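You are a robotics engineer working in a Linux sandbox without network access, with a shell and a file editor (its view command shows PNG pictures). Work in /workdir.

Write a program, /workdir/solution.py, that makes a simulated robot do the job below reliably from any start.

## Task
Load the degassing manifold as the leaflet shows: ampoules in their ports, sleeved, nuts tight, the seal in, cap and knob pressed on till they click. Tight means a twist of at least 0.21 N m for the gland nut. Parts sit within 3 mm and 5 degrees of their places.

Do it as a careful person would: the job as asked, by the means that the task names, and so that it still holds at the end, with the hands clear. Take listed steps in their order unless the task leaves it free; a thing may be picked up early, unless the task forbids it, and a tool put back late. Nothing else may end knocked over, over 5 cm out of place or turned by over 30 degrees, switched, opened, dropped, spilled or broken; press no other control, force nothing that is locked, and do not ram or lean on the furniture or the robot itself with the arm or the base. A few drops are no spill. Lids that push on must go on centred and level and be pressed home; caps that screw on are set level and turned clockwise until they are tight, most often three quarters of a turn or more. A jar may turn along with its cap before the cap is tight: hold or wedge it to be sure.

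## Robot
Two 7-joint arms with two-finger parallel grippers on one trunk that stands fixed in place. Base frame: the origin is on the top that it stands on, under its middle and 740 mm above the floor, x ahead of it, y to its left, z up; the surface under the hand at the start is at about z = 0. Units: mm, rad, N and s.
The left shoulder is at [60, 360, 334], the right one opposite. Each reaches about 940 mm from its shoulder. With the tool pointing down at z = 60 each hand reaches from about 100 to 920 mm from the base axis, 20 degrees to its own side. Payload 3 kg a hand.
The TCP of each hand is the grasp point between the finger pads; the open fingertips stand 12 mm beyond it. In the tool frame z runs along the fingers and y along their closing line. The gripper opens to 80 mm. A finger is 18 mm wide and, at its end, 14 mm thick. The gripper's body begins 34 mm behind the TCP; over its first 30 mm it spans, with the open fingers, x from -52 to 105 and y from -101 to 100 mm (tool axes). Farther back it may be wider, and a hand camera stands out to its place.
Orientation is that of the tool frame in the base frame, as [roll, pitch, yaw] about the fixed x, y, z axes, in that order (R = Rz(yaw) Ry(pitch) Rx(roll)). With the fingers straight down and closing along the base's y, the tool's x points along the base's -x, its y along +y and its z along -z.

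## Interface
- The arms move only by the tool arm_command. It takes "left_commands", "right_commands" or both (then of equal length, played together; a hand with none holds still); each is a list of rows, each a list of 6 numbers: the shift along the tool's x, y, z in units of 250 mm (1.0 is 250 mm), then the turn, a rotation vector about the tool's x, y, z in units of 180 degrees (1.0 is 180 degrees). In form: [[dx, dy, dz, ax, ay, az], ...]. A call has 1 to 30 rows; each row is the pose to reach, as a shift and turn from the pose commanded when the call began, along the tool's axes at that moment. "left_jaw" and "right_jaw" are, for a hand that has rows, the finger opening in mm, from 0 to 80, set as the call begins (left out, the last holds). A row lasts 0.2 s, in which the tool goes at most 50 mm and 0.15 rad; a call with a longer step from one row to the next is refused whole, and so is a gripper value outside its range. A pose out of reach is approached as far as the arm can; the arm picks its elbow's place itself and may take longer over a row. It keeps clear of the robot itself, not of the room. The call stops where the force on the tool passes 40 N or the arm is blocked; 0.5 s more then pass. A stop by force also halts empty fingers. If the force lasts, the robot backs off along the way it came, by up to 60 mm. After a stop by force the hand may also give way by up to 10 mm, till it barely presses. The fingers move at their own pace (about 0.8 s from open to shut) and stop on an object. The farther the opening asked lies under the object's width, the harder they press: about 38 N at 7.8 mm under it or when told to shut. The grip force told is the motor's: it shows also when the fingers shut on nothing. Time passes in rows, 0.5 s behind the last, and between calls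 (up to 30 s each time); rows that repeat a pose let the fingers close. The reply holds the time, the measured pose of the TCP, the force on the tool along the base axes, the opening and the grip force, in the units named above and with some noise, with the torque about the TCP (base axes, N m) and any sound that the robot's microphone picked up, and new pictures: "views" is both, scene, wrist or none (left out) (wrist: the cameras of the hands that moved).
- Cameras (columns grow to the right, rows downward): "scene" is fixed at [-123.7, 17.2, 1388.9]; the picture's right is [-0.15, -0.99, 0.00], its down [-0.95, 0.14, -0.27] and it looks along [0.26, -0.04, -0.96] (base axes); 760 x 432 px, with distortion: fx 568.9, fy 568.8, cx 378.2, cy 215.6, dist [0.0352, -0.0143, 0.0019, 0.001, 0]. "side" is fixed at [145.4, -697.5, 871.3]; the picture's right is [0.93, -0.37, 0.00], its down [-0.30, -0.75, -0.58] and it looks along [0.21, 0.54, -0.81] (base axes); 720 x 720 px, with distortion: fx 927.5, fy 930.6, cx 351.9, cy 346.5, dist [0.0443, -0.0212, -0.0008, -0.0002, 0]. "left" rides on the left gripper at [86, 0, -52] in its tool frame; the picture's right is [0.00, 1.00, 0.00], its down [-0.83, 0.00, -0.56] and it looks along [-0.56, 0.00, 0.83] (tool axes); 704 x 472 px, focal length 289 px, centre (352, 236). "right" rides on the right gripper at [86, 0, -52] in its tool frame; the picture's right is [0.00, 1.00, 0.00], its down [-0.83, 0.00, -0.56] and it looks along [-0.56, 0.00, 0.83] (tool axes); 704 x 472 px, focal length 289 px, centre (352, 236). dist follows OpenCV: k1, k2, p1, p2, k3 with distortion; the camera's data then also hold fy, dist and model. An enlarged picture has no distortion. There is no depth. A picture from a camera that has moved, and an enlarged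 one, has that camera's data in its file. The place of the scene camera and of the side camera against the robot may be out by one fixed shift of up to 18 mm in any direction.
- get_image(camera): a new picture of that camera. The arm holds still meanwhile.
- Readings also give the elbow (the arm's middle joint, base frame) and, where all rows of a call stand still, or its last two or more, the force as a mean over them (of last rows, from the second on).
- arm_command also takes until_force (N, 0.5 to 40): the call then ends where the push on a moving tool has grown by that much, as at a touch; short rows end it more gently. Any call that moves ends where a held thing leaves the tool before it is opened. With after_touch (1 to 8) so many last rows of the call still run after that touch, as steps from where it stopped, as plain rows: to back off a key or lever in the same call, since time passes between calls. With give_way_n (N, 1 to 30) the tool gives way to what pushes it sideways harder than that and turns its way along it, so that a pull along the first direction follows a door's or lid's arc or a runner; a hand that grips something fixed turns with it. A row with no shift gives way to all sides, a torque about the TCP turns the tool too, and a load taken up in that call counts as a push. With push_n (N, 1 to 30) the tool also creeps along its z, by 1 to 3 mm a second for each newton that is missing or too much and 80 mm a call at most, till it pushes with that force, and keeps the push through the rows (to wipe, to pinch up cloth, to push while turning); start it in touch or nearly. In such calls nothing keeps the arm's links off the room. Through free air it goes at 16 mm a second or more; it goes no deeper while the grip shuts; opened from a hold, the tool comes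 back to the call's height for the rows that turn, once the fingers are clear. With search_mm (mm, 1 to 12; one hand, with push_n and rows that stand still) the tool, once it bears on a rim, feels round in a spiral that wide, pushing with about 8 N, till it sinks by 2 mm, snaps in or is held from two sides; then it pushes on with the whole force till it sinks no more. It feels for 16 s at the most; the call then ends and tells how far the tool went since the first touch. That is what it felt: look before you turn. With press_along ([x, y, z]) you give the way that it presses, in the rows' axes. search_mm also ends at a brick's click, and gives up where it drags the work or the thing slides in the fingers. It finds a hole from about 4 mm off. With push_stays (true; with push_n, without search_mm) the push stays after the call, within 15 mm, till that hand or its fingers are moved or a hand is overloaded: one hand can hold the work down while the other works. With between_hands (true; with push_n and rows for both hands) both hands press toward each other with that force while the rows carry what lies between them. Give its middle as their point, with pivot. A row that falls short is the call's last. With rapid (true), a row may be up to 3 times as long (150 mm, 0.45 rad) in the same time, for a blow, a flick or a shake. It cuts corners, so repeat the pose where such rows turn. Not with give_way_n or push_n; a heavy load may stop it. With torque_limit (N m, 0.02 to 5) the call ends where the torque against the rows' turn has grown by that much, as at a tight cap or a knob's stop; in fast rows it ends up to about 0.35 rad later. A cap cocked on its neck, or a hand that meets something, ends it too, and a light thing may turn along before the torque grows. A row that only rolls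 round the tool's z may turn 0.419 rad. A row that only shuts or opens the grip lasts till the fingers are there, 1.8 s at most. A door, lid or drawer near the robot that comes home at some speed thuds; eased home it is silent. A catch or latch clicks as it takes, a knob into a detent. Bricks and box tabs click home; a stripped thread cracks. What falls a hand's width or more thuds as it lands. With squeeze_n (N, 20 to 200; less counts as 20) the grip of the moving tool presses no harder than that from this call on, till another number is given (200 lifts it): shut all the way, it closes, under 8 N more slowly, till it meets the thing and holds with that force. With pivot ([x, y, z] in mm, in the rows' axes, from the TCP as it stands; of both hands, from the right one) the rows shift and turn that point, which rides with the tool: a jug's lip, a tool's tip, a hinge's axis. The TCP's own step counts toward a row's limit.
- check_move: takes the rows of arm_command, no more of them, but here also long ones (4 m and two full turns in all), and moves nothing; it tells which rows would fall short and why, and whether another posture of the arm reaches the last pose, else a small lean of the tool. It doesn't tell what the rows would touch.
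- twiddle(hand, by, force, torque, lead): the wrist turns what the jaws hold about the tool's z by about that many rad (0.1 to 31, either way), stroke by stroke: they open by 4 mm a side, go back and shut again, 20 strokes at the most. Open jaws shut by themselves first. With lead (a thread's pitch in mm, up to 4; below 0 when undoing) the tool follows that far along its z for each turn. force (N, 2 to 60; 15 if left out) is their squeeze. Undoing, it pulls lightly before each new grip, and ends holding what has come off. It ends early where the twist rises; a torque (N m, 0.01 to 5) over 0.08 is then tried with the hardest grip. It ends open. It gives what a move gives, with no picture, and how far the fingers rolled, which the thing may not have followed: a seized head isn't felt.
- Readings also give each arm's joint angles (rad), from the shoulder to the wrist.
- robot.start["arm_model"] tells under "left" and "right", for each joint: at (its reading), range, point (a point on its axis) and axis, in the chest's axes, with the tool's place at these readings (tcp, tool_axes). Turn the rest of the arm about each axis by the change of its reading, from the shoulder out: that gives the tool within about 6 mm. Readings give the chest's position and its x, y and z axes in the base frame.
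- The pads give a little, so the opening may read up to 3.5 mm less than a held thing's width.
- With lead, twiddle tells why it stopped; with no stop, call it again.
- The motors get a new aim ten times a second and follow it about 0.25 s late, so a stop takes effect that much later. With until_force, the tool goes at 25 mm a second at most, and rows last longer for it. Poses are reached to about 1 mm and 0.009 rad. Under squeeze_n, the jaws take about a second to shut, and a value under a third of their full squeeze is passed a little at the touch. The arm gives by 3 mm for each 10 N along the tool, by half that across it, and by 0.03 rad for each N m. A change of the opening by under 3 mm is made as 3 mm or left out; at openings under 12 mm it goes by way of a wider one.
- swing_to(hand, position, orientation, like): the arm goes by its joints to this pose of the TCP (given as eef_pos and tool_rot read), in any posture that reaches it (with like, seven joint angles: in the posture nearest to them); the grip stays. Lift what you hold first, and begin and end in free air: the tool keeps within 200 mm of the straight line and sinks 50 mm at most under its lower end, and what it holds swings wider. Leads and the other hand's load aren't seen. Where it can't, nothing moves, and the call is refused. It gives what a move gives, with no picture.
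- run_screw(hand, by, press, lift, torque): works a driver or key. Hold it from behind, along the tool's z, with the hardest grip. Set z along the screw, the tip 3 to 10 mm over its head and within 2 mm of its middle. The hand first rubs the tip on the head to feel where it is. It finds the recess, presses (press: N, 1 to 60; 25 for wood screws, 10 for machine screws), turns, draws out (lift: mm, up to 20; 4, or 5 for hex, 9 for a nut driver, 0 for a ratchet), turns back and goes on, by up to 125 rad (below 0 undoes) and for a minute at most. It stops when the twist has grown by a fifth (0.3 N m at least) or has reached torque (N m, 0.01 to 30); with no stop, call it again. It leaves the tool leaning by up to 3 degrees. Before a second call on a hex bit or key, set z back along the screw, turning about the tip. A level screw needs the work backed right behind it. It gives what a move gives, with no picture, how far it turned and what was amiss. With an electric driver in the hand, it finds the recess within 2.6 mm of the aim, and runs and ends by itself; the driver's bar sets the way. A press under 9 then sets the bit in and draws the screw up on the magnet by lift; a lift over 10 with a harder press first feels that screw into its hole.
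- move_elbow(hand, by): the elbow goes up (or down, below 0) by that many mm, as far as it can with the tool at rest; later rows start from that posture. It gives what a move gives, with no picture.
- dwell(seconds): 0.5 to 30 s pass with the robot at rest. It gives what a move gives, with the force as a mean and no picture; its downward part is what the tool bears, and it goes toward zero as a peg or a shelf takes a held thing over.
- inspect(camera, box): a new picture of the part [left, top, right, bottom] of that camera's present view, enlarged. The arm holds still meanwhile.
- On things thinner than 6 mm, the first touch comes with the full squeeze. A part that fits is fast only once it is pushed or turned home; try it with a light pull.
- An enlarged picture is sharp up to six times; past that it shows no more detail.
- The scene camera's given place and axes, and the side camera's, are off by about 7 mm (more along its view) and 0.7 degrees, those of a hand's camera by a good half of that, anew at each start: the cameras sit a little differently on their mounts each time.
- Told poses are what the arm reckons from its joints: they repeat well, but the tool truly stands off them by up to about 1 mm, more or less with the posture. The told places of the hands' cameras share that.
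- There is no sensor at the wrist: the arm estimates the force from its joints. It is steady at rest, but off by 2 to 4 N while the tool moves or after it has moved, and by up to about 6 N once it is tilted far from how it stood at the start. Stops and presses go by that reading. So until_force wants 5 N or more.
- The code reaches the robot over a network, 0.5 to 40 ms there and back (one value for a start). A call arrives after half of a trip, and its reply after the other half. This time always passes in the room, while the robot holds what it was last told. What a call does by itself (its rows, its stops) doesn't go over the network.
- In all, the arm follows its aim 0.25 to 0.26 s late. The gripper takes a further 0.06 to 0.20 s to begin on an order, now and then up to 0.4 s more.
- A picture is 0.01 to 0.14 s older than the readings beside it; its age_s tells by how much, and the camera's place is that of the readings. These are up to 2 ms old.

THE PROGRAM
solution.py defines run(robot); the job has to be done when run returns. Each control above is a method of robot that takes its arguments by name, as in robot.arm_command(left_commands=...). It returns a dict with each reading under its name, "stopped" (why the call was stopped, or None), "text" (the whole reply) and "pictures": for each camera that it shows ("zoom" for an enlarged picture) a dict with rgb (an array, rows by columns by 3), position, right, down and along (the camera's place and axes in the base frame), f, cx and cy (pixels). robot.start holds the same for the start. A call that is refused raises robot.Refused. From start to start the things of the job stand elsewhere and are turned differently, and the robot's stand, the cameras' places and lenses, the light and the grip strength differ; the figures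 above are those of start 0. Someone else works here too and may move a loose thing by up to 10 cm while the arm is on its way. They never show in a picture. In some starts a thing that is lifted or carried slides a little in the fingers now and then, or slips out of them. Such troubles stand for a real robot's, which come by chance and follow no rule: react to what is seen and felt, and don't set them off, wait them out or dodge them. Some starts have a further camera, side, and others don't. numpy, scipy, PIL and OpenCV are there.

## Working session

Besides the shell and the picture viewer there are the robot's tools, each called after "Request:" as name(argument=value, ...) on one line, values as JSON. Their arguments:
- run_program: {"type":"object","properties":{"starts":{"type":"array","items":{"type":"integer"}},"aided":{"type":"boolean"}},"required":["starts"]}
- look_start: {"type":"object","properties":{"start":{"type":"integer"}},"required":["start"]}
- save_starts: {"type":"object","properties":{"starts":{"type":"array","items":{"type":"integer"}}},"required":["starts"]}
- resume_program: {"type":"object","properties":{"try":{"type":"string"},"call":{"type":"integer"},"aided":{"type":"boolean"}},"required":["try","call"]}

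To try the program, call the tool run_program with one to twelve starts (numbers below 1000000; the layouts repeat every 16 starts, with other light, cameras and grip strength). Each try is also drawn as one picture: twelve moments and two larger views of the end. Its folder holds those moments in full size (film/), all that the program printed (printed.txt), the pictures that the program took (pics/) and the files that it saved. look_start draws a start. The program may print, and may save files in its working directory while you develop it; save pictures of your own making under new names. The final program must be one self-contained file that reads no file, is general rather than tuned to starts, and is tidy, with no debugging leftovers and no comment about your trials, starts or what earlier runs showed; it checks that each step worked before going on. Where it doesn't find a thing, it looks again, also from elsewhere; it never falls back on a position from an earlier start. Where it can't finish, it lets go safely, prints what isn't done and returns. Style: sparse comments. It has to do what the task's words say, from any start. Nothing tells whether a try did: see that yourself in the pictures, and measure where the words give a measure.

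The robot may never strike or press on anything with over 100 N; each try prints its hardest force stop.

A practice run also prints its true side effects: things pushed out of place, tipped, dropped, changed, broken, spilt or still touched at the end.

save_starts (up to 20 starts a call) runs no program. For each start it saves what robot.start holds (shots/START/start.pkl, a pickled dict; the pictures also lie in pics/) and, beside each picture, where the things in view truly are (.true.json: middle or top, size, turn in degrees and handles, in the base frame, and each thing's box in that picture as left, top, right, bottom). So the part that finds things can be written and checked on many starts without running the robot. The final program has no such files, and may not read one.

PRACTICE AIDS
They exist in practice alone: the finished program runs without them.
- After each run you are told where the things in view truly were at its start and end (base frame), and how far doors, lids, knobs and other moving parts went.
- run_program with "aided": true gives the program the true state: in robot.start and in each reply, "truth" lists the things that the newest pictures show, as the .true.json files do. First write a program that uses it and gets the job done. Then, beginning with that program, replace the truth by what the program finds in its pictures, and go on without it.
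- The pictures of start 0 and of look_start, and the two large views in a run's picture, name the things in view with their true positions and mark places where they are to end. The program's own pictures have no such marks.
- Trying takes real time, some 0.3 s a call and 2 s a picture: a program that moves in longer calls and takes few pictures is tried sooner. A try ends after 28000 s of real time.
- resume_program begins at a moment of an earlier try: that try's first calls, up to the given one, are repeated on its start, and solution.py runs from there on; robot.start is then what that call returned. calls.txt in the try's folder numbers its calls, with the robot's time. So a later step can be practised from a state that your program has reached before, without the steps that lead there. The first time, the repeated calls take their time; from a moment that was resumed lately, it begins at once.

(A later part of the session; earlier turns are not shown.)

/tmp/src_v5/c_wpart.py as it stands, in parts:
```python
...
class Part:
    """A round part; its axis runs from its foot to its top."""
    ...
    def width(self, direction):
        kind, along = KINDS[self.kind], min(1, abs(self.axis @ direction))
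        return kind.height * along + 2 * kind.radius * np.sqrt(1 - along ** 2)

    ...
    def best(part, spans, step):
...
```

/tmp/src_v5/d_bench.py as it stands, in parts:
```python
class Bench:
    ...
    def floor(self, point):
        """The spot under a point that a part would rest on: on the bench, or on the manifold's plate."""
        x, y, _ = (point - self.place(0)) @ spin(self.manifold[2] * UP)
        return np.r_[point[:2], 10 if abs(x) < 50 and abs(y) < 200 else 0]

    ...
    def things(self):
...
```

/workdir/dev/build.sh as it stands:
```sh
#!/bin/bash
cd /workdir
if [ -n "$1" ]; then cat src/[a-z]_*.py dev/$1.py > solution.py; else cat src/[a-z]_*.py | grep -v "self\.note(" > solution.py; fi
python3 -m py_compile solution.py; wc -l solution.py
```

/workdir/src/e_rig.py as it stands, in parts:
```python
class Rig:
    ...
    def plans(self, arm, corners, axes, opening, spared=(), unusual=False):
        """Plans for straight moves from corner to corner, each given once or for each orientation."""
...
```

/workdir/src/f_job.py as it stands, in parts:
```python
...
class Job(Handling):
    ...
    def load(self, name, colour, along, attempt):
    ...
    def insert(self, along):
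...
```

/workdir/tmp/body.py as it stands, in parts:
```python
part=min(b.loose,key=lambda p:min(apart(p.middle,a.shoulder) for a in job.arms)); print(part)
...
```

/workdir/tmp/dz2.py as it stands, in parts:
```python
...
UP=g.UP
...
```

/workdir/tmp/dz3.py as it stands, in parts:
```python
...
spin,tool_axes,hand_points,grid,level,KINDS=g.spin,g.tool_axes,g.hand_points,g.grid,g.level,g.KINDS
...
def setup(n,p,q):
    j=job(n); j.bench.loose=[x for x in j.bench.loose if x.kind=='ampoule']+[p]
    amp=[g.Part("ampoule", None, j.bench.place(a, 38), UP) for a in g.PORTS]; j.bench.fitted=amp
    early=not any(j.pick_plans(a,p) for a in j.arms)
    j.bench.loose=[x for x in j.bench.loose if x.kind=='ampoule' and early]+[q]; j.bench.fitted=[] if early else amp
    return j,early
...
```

Request:
resume_program(try="045_start66", call=179)

```text
start 66: the program ran to its end; ended at 331 s after 22 calls; force stops 0; side effects: none; picture: runs/046_start66/film.png
truly, at the start (base frame, mm): green banded ampoule middle [356.0, 129.0, 32.0], turned -90.0 degrees; seal sleeve middle [361.0, 470.0, 6.0], turned 78.0 degrees; red banded ampoule middle [356.0, 213.0, 32.0], turned -90.0 degrees; seal sleeve middle [135.0, 233.0, 6.0], turned 130.0 degrees; yellow banded ampoule middle [356.0, 87.0, 32.0], turned -90.0 degrees; seal sleeve middle [54.0, 490.0, 6.0], turned -129.0 degrees; blue banded ampoule middle [356.0, 171.0, 32.0], turned -90.0 degrees; seal sleeve middle [57.0, 231.0, 6.0], turned 71.0 degrees; port seal middle [152.0, 437.0, 6.0], turned 121.0 degrees; gland nut middle [450.0, -29.0, 12.0], turned -126.0 degrees; gland nut middle [80.0, 35.0, 12.0], turned 97.0 degrees; gland nut middle [372.0, -188.0, 12.0], turned -119.0 degrees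; gland nut middle [199.0, -109.0, 12.0], turned -2.0 degrees; port cap middle [230.0, 418.0, 10.0], turned -135.0 degrees; vent knob middle [59.0, 98.0, 9.0], turned 68.0 degrees; manifold leaflet middle [493.0, 247.0, 133.0], turned -91.0 degrees
truly, at the end (base frame, mm): green banded ampoule middle [356.0, 129.0, 32.0], turned -90.0 degrees; seal sleeve middle [361.0, 470.0, 6.0], turned 78.0 degrees; red banded ampoule middle [356.0, 213.0, 32.0], turned -90.0 degrees; seal sleeve middle [111.0, 174.0, 6.0], turned 114.0 degrees; yellow banded ampoule middle [356.0, 87.0, 32.0], turned -90.0 degrees; seal sleeve middle [336.0, -49.0, 6.0], turned 51.0 degrees; blue banded ampoule middle [356.0, 171.0, 32.0], turned -90.0 degrees; seal sleeve middle [285.0, -100.0, 6.0], turned 64.0 degrees; port seal middle [462.0, -199.0, 6.0], turned -77.0 degrees; gland nut middle [410.0, -125.0, 12.0], turned 104.0 degrees; gland nut middle [372.0, -188.0, 12.0], turned -119.0 degrees; gland nut middle [199.0, -109.0, 12.0], turned -2.0 degrees; port cap middle [153.0, 375.0, 10.0], turned -136.0 degrees; vent knob middle [489.0, -102.0, 9.0], turned -82.0 degrees; degassing manifold block middle [236.0, 150.0, 33.0], turned -90.0 degrees; manifold leaflet middle [493.0, 247.0, 133.0], turned -91.0 degrees
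<blue cap [163.9 384.2   0. ] [0. 0. 1.]>
MISHAP the cap is out of reach
MISHAP the cap is out of reach
0 0 draw <blue cap [163.9 384.2   0. ] [0. 0. 1.]> <left cost 7.9 at [197. 410.  76.] z [-0.67 -0.51 -0.54] y [-0.61  0.79  0.  ] open 48.0> [-0.58  0.17  0.08  2.84  0.13  1.13  0.04]
1 295.4   swing True right [434. -84. 440.] [ 0.43 -0.31  0.15  2.12  0.13  1.33  0.55]
2 297.0   swing True right [ 370. -330.  550.] [ 0.1  -0.72  0.    2.16 -0.    1.7   0.1 ]
3 299.2   swing True left [197. 410.  76.] [-0.58  0.17  0.08  2.84  0.13  1.13  0.04]
5 300.1 approach <blue cap [163.9 384.2   0. ] [0. 0. 1.]> <blue cap [164.6 384.4   0. ] [0. 0. 1.]> <left cost 7.9 at [198. 410.  76.] z [-0.67 -0.51 -0.54] y [-0.61  0.79  0.  ] open 48.0>
8 305.7 in [ 0.03 -0.25 -0.58]
10 309.4 pinched 0.4
14 314.0 drawn <blue cap [154.  376.1   0. ] [0. 0. 1.]>
14 314.0   again <blue cap [154.  376.1   0. ] [0. 0. 1.]> missing []
14 314.0 gaze [154.03 376.12  10.  ] 190 []
15 319.8   swing True left [370. 330. 550.] [ 0.1  -0.72 -0.    2.16  0.    1.7   0.1 ]
16 321.6   swing True right [432. -86. 440.] [ 0.43 -0.31  0.15  2.13  0.13  1.33  0.54]
17 324.3   swing True right [232. 363. 109.] [1.18 0.92 0.11 1.27 0.36 1.03 1.27]
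19 325.0   again <blue cap [153.2 375.9   0. ] [0. 0. 1.]> missing []
19 325.0 gaze [153.18 375.88  10.  ] 190 []
20 329.8   swing True right [231. 362. 109.] [1.18 0.91 0.11 1.29 0.37 1.02 1.28]
```

```bash
cd /workdir && ls runs/046_start66/film runs/046_start66/pics | tr '\n' ' '; python3 - <<'EOF'
import cv2,numpy as np,pickle
L=pickle.load(open('/workdir/runs/046_start66/log.pkl','rb'))
out=[cv2.imdecode(e['pic']['rgb'],1)[...,::-1] for e in L[:2]]
cv2.imwrite('/workdir/tmp/a.png',np.hstack(out))
EOF
```

```text
runs/046_start66/film: 00_0s.png 01_17s.png 02_39s.png 03_57s.png 04_81s.png 05_101s.png 06_127s.png 07_150s.png 08_189s.png 09_229s.png 10_295s.png 11_331s.png  runs/046_start66/pics: 220_left.json 220_left.png 230_left.json 230_left.png 235_right.json 235_right.png 239_right.json 239_right.png 
```

View /workdir/tmp/a.png

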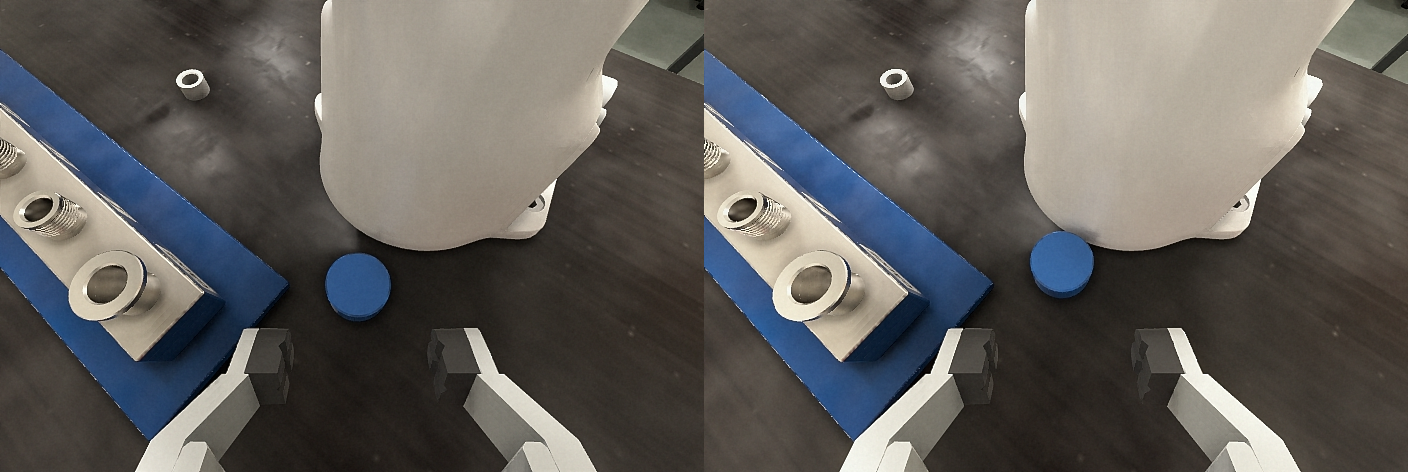

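```bash
cd /workdir && cat > tmp/dz6.py <<'EOF'
import sys; sys.path.insert(0,'/workdir/tmp')
from dz3 import *
gap=g.gap
def variants(self,part):
    kind=KINDS[part.kind]; things=[b for b in self.bench.things() if b!=part.prism]+self.planner.trunk
    spot=self.bench.floor(part.middle); top=part.width(UP); out=[]
    yaws=np.arange(96)*np.pi/48; L=20
    back=-g.level(tool_axes(yaws,.5)[:,:,2])
    now=gap(things,spot[None]+5*UP); way=spot+5*UP+np.linspace(0,L*back,6,axis=1)
    ok=(gap(things,way)>min(now,kind.radius+3)-.5)
    if not ok.any(): return out
    back=back[ok]
    for mode,opening in (('pinch',80),('pinch',2*kind.radius+8),('drag',0),('drag7',0)):
        for lean in (0.6,0.85,0.95,1.0,1.05,1.1):
            A=tool_axes(yaws[ok],lean); tip=A@[-9,0,12]
            if opening:
                z=1.5-(hand_points(opening)@A[0].T)[:,2].min(); edge=z+tip[0,2]
                if edge>top-4: continue
                front=min(top-1.5-edge,18*np.sin(lean))/np.tan(lean)-1.5
                low=spot+edge*UP-tip+front*back
            else: low=spot+(top+3)*UP-tip+(.4 if mode=='drag' else .7)*kind.radius*back
            for arm in self.arms:
                P=self.plans(arm,[low+L*back+55*UP,low+L*back,low]+([] if opening else [low-4*UP,low-4*UP+L*back]),A,opening,[part.prism],True)
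                if P: out.append((mode,opening,lean,L,round(P[0].cost,1))); break
    return out
def one(a):
    n,p,q=a; p,q=g.Part(*p),g.Part(*q); j,early=setup(n,p,q); return variants(j,q)
if __name__=='__main__':
    A,R=pickle.load(open('/workdir/tmp/dz3.pkl','rb')); A=[a for a,r in zip(A,R) if r[0]==2]
    Z=np.array([0,0,1.]); A+=[(2,('cap','blue',np.array([229,418,0.]),Z),('cap','blue',np.array([164,384,0.]),Z)),(2,('sleeve','white',np.array([57,231,0.]),Z),('sleeve','white',np.array([7,250,0.]),Z))]
    with Pool(2) as P: V=P.map(one,A,2)
    for a,v in zip(A,V):
        q=a[2][2]; best={}
        for m in v: best.setdefault(m[:2],m[2])
        if v: print(a[0],a[2][0],np.round(q[:2]).astype(int),round(np.hypot(q[0]-60,abs(q[1])-360)),' '.join(f'{k[0]}{k[1] or ""}:{l}' for k,l in best.items()),end=' | ')
    print(); print(len(A),{m:sum(any(x[0]==m for x in v) for v in V) for m in ('pinch','drag','drag7')},sum(bool(v) for v in V))
EOF
bash dev/build.sh log; OMP_NUM_THREADS=1 OPENBLAS_NUM_THREADS=1 timeout 570 python3 tmp/dz6.py
```

```text
1722 solution.py
0 nut [ 156 -307] 110 pinch80:0.95 pinch38:0.95 drag:0.95 drag7:0.95 | 0 nut [ 129 -284] 103 pinch80:1.0 pinch38:1.0 | 0 cap [616 215] 574 drag:1.1 drag7:1.0 | 0 cap [631 233] 585 drag:1.1 drag7:1.0 | 2 seal [167 385] 110 drag7:0.95 | 2 cap [161 390] 105 drag7:0.95 | 2 cap [167 370] 107 drag7:1.05 | 2 cap [171 383] 113 pinch80:0.95 pinch44:0.95 drag:0.95 drag7:0.95 | 2 sleeve [ 91 254] 111 pinch80:0.95 pinch28:0.95 drag:1.05 drag7:0.95 | 3 nut [ 161 -324] 107 pinch80:0.95 pinch38:0.95 drag7:0.95 | 4 knob [ 165 -369] 106 pinch80:1.0 pinch38:1.0 drag7:0.95 | 4 knob [ 147 -303] 104 pinch80:1.0 pinch38:1.0 drag7:1.05 | 4 knob [ 130 -282] 105 pinch80:1.0 pinch38:1.0 drag7:1.0 | 4 knob [ 125 -284] 100 pinch80:1.05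 | 6 knob [ 126 -445] 108 pinch80:0.95 pinch38:0.95 drag:1.1 drag7:0.95 | 6 nut [ 109 -274] 99 pinch80:1.05 | 6 nut [ 109 -263] 109 pinch80:0.95 pinch38:0.95 drag:1.05 drag7:0.95 | 7 nut [ 139 -421] 99 pinch80:1.05 | 7 nut [ 182 -340] 124 pinch80:0.85 pinch38:0.85 drag:0.85 drag7:0.85 | 10 seal [146 421] 105 drag7:1.05 | 14 nut [ 126 -281] 103 pinch80:1.0 pinch38:1.0 drag7:1.1 | 14 nut [ 169 -375] 110 pinch80:0.95 pinch38:0.95 drag:0.95 drag7:0.95 | 14 nut [ 164 -327] 109 pinch80:0.95 pinch38:0.95 drag:1.05 drag7:0.95 | 2 cap [164 384] 107 drag7:0.95 | 2 sleeve [  7 250] 122 drag:0.95 drag7:0.85 | 
64 {'pinch': 17, 'drag': 11, 'drag7': 21} 25
```

```bash
cd /workdir && wc -l src/*.py && ls runs | tail -5
```

```text
   95 src/a_head.py
  269 src/b_arm.py
  221 src/c_view.py
  137 src/c_wpart.py
  220 src/d_bench.py
  297 src/e_rig.py
  430 src/f_job.py
 1669 total
045_start82
045_start85
045_start89
045_start98
046_start66
```

```bash
cd /workdir && cat src/f_job.py
```

```text
class Handling(Lookout):
    """Takes up loose parts, and brings those that are fallen or hard to reach within easy reach."""

    HOVER, DRAW = 55, 25
    LEANS, UTMOST_LEANS = np.array([0, 0.3, -0.3, -0.45, 0.6, 0.75, 0.85, 0.9]), (-0.56, 0.95)

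    def __init__(self, robot):
        super().__init__(robot)
        self.taken_from = None

    def pick_plans(self, arm, part, lean=0.0, unusual=False):
        """Plans to come down on a part. A leaning hand goes as low as it can, and may grip a little short."""
        yaws = part.heading + self.YAWS[::6] if part.lying else np.arange(48) * np.pi / 24 if lean else self.YAWS
        axes = tool_axes(np.tile(yaws, 2 if lean else 1), lean)
        if part.upright and not lean:
            grasp = np.tile(part.foot + KINDS[part.kind].grip * UP, (len(axes), 1))
        else:
            lowest = (hand_points(0) @ axes[0].T)[:, 2].min()
            short = np.where(np.arange(len(axes)) < len(yaws), 6, 6 + 2.5 / max(abs(np.sin(lean)), 0.3))[:, None]
            grasp = part.middle + max(1.5 - lowest - part.width(UP) / 2, 1) * UP - short * axes[:, :, 2] * [1, 1, 0]
        widths = np.round([part.width(closing) for closing in axes[:, :, 1]])
        for slack in (28 if lean > 0.86 else 16, 8):
            plans = []
            for width in set(widths):
                path = grasp[widths == width] + [[self.HOVER * UP], [0 * UP]]
                plans += self.plans(arm, path, axes[widths == width], width + slack, [part.prism], unusual)
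            if plans:
                break
        extra = lambda plan: 0.1 * apart(plan.position, part.middle) + 1.5 * (slack == 8)
        return sorted((p._replace(cost=p.cost + extra(p)) for p in plans), key=lambda p: p.cost)

    def approach(self, plan, part):
        """Goes over the part and looks. Gives the part as it is seen, and the plan set right."""
        arm, self.lost_at = plan.arm, part.middle
        self.travel(plan)
        self.jaws(arm, plan.opening)
        view = self.look(arm)
        self.notice(view)
        seen = self.bench.identify(view, part)
        if seen and part.kind not in ONE_WAY_UP and seen.axis @ part.axis < 0:
            part = part.flipped
        same = seen and (seen.kind, seen.colour) == (part.kind, part.colour)
        if not same or np.linalg.norm(seen.middle - part.middle) > 10 or seen.axis @ part.axis < 0.9:
            self.fallen |= not part.upright
            raise Mishap(f"the {part.kind} has been moved")
        turn = spin(wrap(seen.heading - part.heading) * part.lying * UP)
        plan = plan._replace(position=seen.middle + turn @ (plan.position - part.middle), axes=turn @ plan.axes)
        others = [b for b in self.bench.things() if b != seen.prism]
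        path = plan.position - grid([0], [0], np.linspace(0, self.HOVER, 5))
        if self.planner.hand_room(path, plan.axes[None], hand_points(plan.opening), others, (-1, -4)).min() < -0.7:
            raise Mishap(f"something is in the way of the {part.kind}")
        return plan, seen

    def lower(self, plan):
        low = plan.position - self.HOVER * UP
        self.slide(plan.arm, low + 34 * UP, plan.axes)
        self.slide(plan.arm, low, step=4, until_force=10)
        if plan.arm.pose[0][2] > low[2] + 2.5:
            self.shunned.append(plan.q)
            raise Mishap("the hand met something on its way down")

    def pick(self, plan, part):
        plan, part = self.approach(plan, part)
        arm = plan.arm
        self.lower(plan)
        if not self.grip(arm, part.width(plan.axes[:, 1]), KINDS[part.kind].squeeze):
            self.jaws(arm, plan.opening)
            raise Mishap(f"the {part.kind} was not in the fingers")
        held = part.moved(-arm.pose[0]).moved(0, arm.pose[1].T)
        arm.held, self.taken_from = held.moved(-held.middle * CLOSING), part.middle * [1, 1, 0]
        self.bench.loose.remove(part)
        self.slide(arm, plan.position, plan.axes, step=14)

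    def release_lean(self, axis, name):
        """The lean at which a part, with that axis in the hand, settles nearest to upright, and how near (-1 to 1)."""
        rises = axis[0] * np.sin(self.LEANS) - axis[2] * np.cos(self.LEANS)
        rises = rises if name in ONE_WAY_UP else abs(rises)
        settles = (rises > 0.8) | (abs(rises) < 0.25) | (rises < -0.97)
        best = np.where(settles, rises - 0.01 * abs(self.LEANS), -2).argmax()
        return self.LEANS[best], rises[best]

    def free_spots(self, part, arms):
        """Clear spots of the bench: those first that are near, and easy to reach for this arm and one of the others."""
        if part.kind == "ampoule":
            return [self.taken_from]
        spots = self.bench.place(0) + grid(np.arange(-200, 261, 25), np.arange(-425, 426, 25), [0])
        things = self.bench.things() + self.planner.trunk
        spots = spots[gap(things, spots[:, None] + 5 * UP, KINDS[part.kind].radius) > 39]
        strain = lambda arm: np.maximum(abs(apart(spots, arm.shoulder) - 490) - 60, 0)
        effort = strain(self.working) + np.min([strain(arm) for arm in arms], 0)
        effort += 0.2 * apart(spots, self.working.pose[0])
        return [*spots[np.argsort(effort)], self.taken_from]

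    def set_down(self, takers):
        """Puts the held part on a free spot, best where one of those arms can take it; an ampoule, into the rack."""
        arm, choices, served = self.working, [], 0
        part, opening = arm.held, arm.width + 16
        axes = tool_axes(self.YAWS, self.release_lean(part.axis, part.kind)[0])
        leaning = part.moved(0, axes[0])
        height = max(leaning.width(UP) / 2 - leaning.middle[2], 1.5 - (hand_points(opening) @ axes[0].T)[:, 2].min())
        for rank, spot in enumerate(self.free_spots(part, takers)):
            down = spot + height * UP - axes @ part.middle * [1, 1, 0]
            for plan in self.plans(arm, (down + self.HOVER * UP, down + 2 * UP), axes, opening)[:1]:
                there = part.moved(0, plan.axes).resting(spot)
                costs = [taking.cost for taker in takers for taking in self.pick_plans(taker, there)]
                retaking = min(costs, default=3 if there.lying else 50)
                choices.append((plan.cost + 0.5 * retaking + 0.05 * served, plan, there))
                served += bool(costs or there.lying)
            if served == 8 or served and rank > 70:
                break
        if not choices:
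            raise Mishap("there is no free spot on the bench")
        self.put(*min(choices, key=lambda choice: choice[0])[1:])

    def put(self, plan, there):
        arm = plan.arm
        self.travel(plan)
        self.settle(arm)
        self.notice(self.look(arm))
        if gap([p.prism for p in self.bench.loose], there.middle[None]) < 34:
            raise Mishap("the spot is not free")
        self.slide(arm, plan.position - (self.HOVER - 30) * UP)
        self.slide(arm, plan.position - self.HOVER * UP, step=2, until_force=6)
        if plan.position[2] - arm.pose[0][2] < self.HOVER - 20:
            raise Mishap("the part met something on its way down")
        self.bench.loose.append(there)
        self.jaws(arm, plan.opening)
        self.slide(arm, plan.position, plan.axes, step=14)

    def corner_plans(self, arm, part):
        """Plans for a part in a tight corner: the wide-open hand stands to one side and draws it in as it shuts."""
        spot, points, plans = self.bench.floor(part.middle), hand_points(80), []
        neighbours = [p.prism for p in self.bench.loose if p is not part]
        for lean, tilt, side in grid([0.6, 0.9, 0.95], [0, 0.09], [-1, 1]):
            axes = spin(np.outer(np.arange(96) * np.pi / 48, UP)) @ spin([side * tilt, 0, 0]) @ tool_axes(0, lean)
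            across = side * level(axes[:, :, 1])
            aside = np.array([(35 - part.width(way) / 2) * way for way in across])
            low = spot - aside - 7 * axes[:, :, 2] * [1, 1, 0] + (1.5 - (points @ axes[0].T)[:, 2].min()) * UP
            clear = gap(neighbours, spot - np.linspace(0, 55, 6)[:, None] * across[:, None]) > KINDS[part.kind].radius
            if clear.any():
                path = low[clear] + [[self.HOVER * UP], [0 * UP]]
                plans += self.plans(arm, path, axes[clear], 80, [part.prism], True)
        return plans

    def draw_plans(self, arm, part):
        """Plans to reach in low for a part that is close to the robot, and to draw it out with the fingertips."""
        radius, spot, yaws = KINDS[part.kind].radius, self.bench.floor(part.middle), np.arange(96) * np.pi / 48
        things = [b for b in self.bench.things() if b != part.prism] + self.planner.trunk
        out = -level(tool_axes(yaws, 1)[:, :, 2])
        room = gap(things, spot + 5 * UP + np.linspace(0, self.DRAW * out, 6, axis=1))
        clear, plans = room > min(gap(things, spot[None] + 5 * UP), radius + 3) - 0.5, []
        for lean, slack, beyond in grid([0.85, 0.95, 1, 1.05], [12, 36], [0.1, -0.25]) if clear.any() else ():
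            axes = tool_axes(yaws[clear], lean)
            opening, tip = max(part.width(closing) for closing in axes[:, :, 1]) + slack, axes @ [-9, 0, 12]
            height = 1.5 - (hand_points(opening) @ axes[0].T)[:, 2].min()
            overlap = part.width(UP) - 1.5 - (height + tip[0, 2])
            short = min(overlap / np.tan(lean), 18 * np.cos(lean)) - beyond * radius
            inner = spot + height * UP - tip * [1, 1, 0] + short * out[clear]
            outer = inner + self.DRAW * out[clear]
            if overlap > 2.5:
                found = self.plans(arm, [outer + self.HOVER * UP, outer, inner], axes, min(opening, 80), [part.prism], True)
                plans += [plan._replace(cost=plan.cost + 0.3 * short + 8 / overlap - 4 * beyond) for plan in found[:1]]
        return plans

    def draw_out(self, plan, part):
        plan, part = self.approach(plan, part)
        arm, low, shift = plan.arm, plan.position - self.HOVER * UP, -self.DRAW * level(plan.axes[:, 2])
        self.lower(plan)
        try:
            self.slide(arm, low - shift, step=4, until_force=10)
            self.note("in", arm.pose[0] - low + shift)
            if self.grip(arm, part.width(plan.axes[:, 1]), 20):
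                self.bench.loose.remove(part)
                part = part.moved(shift)
                self.bench.loose.append(part)
            self.note("pinched", arm.width)
        finally:
            self.slide(arm, low, plan.axes, step=4, until_force=15)
            self.jaws(arm, plan.opening)
            self.slide(arm, plan.position, plan.axes, step=14)
        self.lost_at, self.fallen = part.middle, True
        self.note("drawn", self.bench.identify(self.look(arm), part))

    def free(self, part):
        """Takes a fallen or ill-placed part in any way that serves, or else takes away a neighbour of it."""
        def cost(plan, lean):
            rise = self.release_lean(part.axis @ plan.axes, part.kind)[1]
            return plan.cost + (lean in self.UTMOST_LEANS) + (2 * lean ** 2 if part.upright else -20 * rise)

        choices = []
        for lean in (*self.LEANS, *self.UTMOST_LEANS):
            for arm in self.arms:
                plans = self.pick_plans(arm, part, lean) or self.pick_plans(arm, part, lean, True)
                choices += [plan._replace(cost=cost(plan, lean)) for plan in plans]
            if part.upright and choices and min(plan.cost for plan in choices) < 2 + 2 * lean ** 2:
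                break
        choices = choices or [plan for arm in self.arms for plan in self.corner_plans(arm, part)]
        if choices:
            self.note("free", part, self.easiest(choices))
            return self.pick(self.easiest(choices), part)
        choices = [plan for arm in self.arms for plan in self.draw_plans(arm, part)]
        if choices:
            self.note("draw", part, self.easiest(choices), self.easiest(choices).q)
            return self.draw_out(self.easiest(choices), part)
        near = [p for p in self.bench.loose
                if p is not part and p.kind != "ampoule" and apart(p.middle, part.middle) < 75]
        plans = [(plan.cost, plan, p) for p in near for arm in self.arms for plan in self.pick_plans(arm, p)[:1]]
        if plans:
            return self.pick(*min(plans, key=lambda choice: choice[0])[1:])
        self.shunned, self.lost_at = [], part.middle
        self.look_again(part)
        raise Mishap(f"the {part.kind} is out of reach")


class Job(Handling):
    """The steps of the leaflet."""

    TRIES = 18

    def __init__(self, robot):
        super().__init__(robot)
        self.to_do, self.misses = list(STEPS), 0

    def do(self):
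        self.survey()
        self.persist(self.clear_corners, tries=self.TRIES)
        while self.to_do:
            self.shunned, self.misses = [], 0
            self.persist(self.load, *self.to_do[0], tries=self.TRIES)
            del self.to_do[0]

    def withdraw(self, attempt):
        if self.working and self.working.held:
            self.set_down(self.arms)
        self.park()

    def clear_corners(self, attempt):
        """Brings out the parts that no upright hand could take once the ampoules stand in the manifold."""
        for _ in range(15):
            held = self.working and self.working.held
            if held:
                place = next(along for name, _, along in self.to_do if name == held.kind)
                self.set_down(self.placers(held.kind, place))
            self.search()
            self.bench.fitted = [Part("ampoule", None, self.bench.place(along, 38), UP) for along in PORTS]
            stuck = [p for p in self.bench.loose
                     if p.kind != "ampoule" and not any(self.pick_plans(arm, p) for arm in self.arms)]
            self.bench.fitted = []
            if not stuck or attempt == self.TRIES - 1:
                return
            self.free(max(stuck, key=lambda p: min(np.linalg.norm(p.foot - arm.shoulder) for arm in self.arms)))

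    def load(self, name, colour, along, attempt):
        self.fallen |= attempt > 1
        first_time = not self.bench.fitted_at(along, name)
        if first_time:
            self.fetch(name, colour, along)
            self.insert(along)
        if name == "nut":
            self.tighten(along, first_time)
        if first_time or name == "nut":
            self.let_go(name)
        if name in ("cap", "knob") and not self.clicked:
            self.press_home(name, along)
        self.verify(name, along)

    def place_plans(self, arms, name, along):
        kind = KINDS[name]
        path = [self.bench.place(along, z + kind.grip) for z in (kind.entry + 26, kind.seat)]
        axes, opening = tool_axes(self.YAWS), 2 * kind.radius + 10
        for unusual in (False, True):
            plans = [plan for arm in arms
                     for plan in self.plans(arm, path, axes, opening, self.bench.at(along), unusual)[:1]]
            if plans:
                return plans
        self.shunned = []
        raise Mishap("its place is out of reach")

    def placers(self, name, along):
        """The arms that reach a place, and how hard it is for each."""
        return {plan.arm: plan.cost for plan in self.place_plans(self.arms, name, along)}

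    def fetch(self, name, colour, along):
        """Gets a part upright into a hand that reaches its place, after setting it right if need be."""
        placers = self.placers(name, along)
        for _ in range(7):
            held = self.working and self.working.held
            if held:
                well_held = held.axis[2] < -0.99 and self.misses < 4
                if (held.kind, held.colour) == (name, colour) and self.working in placers and well_held:
                    return
                self.set_down(placers)
            self.misses = 0
            self.search()
            parts = sorted(self.bench.named(name, colour), key=lambda part: -part.axis[2])
            choices = [(plan._replace(cost=plan.cost + cost), part) for part in parts if part.upright
                       for arm, cost in placers.items() for plan in self.pick_plans(arm, part)[:1]]
            if choices:
                best = self.easiest([plan for plan, _ in choices])
                self.pick(*next(choice for choice in choices if choice[0] is best))
            else:
                self.free(parts[0])
        raise Mishap(f"the {name} could not be taken")

    def go_over(self, arms, name, along):
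        """Brings a hand over a place and looks at that and at what it holds. Gives the place as it is seen."""
        self.travel(self.easiest(self.place_plans(arms, name, along)))
        arm, kind = self.working, KINDS[name]
        self.settle(arm)
        region = [ring(kind.radius + 8, z) + arm.aim[0] for z in (kind.height - kind.grip + 6, -kind.grip - 8)]
        view = self.look(arm, np.vstack(region + [ring(26, 45) + self.bench.place(along)]))
        if arm.held:
            arm.held = seen_in_hand(view, arm.held)
        return self.bench.find_place(view, along, [arm.held.moved(*view.tool).hull()] if arm.held else [])

    def insert(self, along):
        arm, self.clicked = self.working, False
        kind = KINDS[arm.held.kind]
        self.misses += 1
        target = self.go_over([arm], arm.held.kind, along)
        over_foot, posture = -arm.aim[1] @ arm.held.foot, arm.q
        foot = lambda: arm.pose[0][2] - over_foot[2]
        self.slide(arm, target * [1, 1, 0] + (kind.entry + 4) * UP + over_foot, step=12, rest=1)
        self.note("aim", arm.held, target - self.bench.place(along), arm.pose[0] - arm.aim[0])
        self.to_height(arm, max(kind.entry - 5, kind.seat) + over_foot[2], step=1.5, until_force=7)
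        if foot() > kind.entry - 2 and self.misses > 1:
            self.play(arm, np.zeros((3, 6)), arm.aim, push_n=8, search_mm=3)
        if foot() < kind.entry - 2:
            if foot() > kind.seat + 8:
                self.to_height(arm, kind.seat + 5 + over_foot[2], step=4, until_force=8)
            self.to_height(arm, kind.seat - 1 - 0.5 * kind.push + over_foot[2], step=1.5, until_force=kind.push)
        self.note("seated", arm.pose[0] - over_foot - target * [1, 1, 0], self.robot.last[arm.side + "_ft_force"], self.clicked)
        if foot() > kind.seat + kind.doubt and not self.clicked:
            self.shunned.append(posture)
            raise Mishap(f"the {arm.held.kind} did not go home")
        home = NUT_HOME if arm.held.kind == "nut" else kind.seat
        self.bench.fitted.append(replace(arm.held, foot=self.bench.place(along, home), axis=UP))

    def tighten(self, along, in_hand):
        """Turns the nut clockwise, stroke by stroke, until it stands fast and the fingers ride over its ribs.

        That takes about twice the twist asked for, and shows in the opening more surely than in the arm's torque."""
        kind, height = KINDS["nut"], 71.5
        opening = 2 * kind.radius + 8
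        if not in_hand:
            target = self.go_over(self.arms, "nut", along)
            self.jaws(self.working, opening)
            self.slide(self.working, target * [1, 1, 0] + 115 * UP)
            self.to_height(self.working, height, step=4, until_force=10)
        arm, free_run, ribs = self.working, 16.0 * in_hand, 0
        arm.held, centre = None, np.r_[arm.aim[0][:2], height]
        try:
            for stroke in range(30):
                if (stroke or not in_hand) and not self.grip(arm, 2 * kind.radius, kind.squeeze):
                    raise Mishap("the nut was lost")
                on = self.roll_range(arm, opening, self.bench.at(along))[1]
                run_down = min(on, free_run)
                if run_down:
                    self.roll(arm, run_down)
                    free_run -= run_down
                for _ in range(int((on - run_down) / 0.39)):
                    before = arm.width
                    self.roll(arm, 0.39, step=0.2, torque_limit=1)
                    ribs += arm.width > before + 0.4
                    self.note("w", arm.width, ribs, self.robot.last[arm.side + "_moment"][2], self.robot.last[arm.side + "_finger_force"])
                    if ribs == 3:
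                        return self.settle(arm)
                self.jaws(arm, opening)
                if np.linalg.norm(arm.aim[0] - centre) > 1.5:
                    self.slide(arm, centre, step=4, until_force=10)
                back, on = self.roll_range(arm, opening, self.bench.at(along))
                if on - back < 0.45:
                    self.shunned.append(arm.q)
                    raise Mishap("there is no room to turn the nut")
                self.roll(arm, back)
            raise Mishap("the nut does not come tight")
        except Mishap:
            self.let_go("nut")
            raise

    def let_go(self, name):
        kind = KINDS[name]
        self.jaws(self.working, 2 * kind.radius + 10)
        self.to_height(self.working, max(kind.entry, kind.seat + kind.height) + 35, rest=1)

    def press_home(self, name, along):
        """Presses a cap or knob down with the shut fingers."""
        target, kind = self.go_over(self.arms, name, along), KINDS[name]
        arm, touch = self.working, kind.seat + kind.height + 12
        self.slide(arm, target * [1, 1, 0] + (touch + 20) * UP)
        self.jaws(arm, 0, squeeze_n=20)
        self.to_height(arm, touch - 20, step=1.2, until_force=32)
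        self.note("thumb", arm.pose[0][2] - touch, self.robot.last[arm.side + "_ft_force"], self.clicked)
        self.to_height(arm, touch + 20, step=8)
        self.let_go(name)
        if not self.clicked:
            self.verify(name, along)
            raise Mishap(f"the {name} does not click")

    def verify(self, name, along):
        """Sees that the part sits in its place. If it does not, it counts as loose again."""
        part, spot = self.bench.fitted_at(along, name), self.bench.place(along)
        ampoule = [spot + np.vstack([ring(6, 68), ring(6, 102)])] if name in ("sleeve", "nut") else []
        for again in (False, True):
            if again:
                self.shunned.append(self.working.q)
                self.go_over(self.arms, name, along)
            view = self.look(self.working, spot + np.vstack([ring(28, 40), ring(28, 105)]))
            view.hide(ampoule)
            self.note("verify", match(view, [part], (-2, 2), (-2, 2), (-2, 4))[1])
            if match(view, [part], (-2, 2), (-2, 2), (-2, 4))[1] > 0.1:
                return
        self.bench.fitted.remove(part)
        self.lost_at, self.fallen = spot, True
        stuck, score = match(view, [part], (-2, 2), (-2, 2), (4, 45))
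        if score > self.bench.FAIR_MATCH:
            self.bench.loose.append(stuck)
        raise Mishap(f"the {name} is not in its place")


def run(robot):
    job = Job(robot)
    try:
        job.do()
    except (Mishap, robot.Refused) as problem:
        print(f"Not done: {', '.join(f'{colour} {name}' for name, colour, _ in job.to_do)} ({problem})")
    try:
        job.persist(job.withdraw)
    except Mishap as problem:
        print(f"The hands are not parked ({problem})")
```

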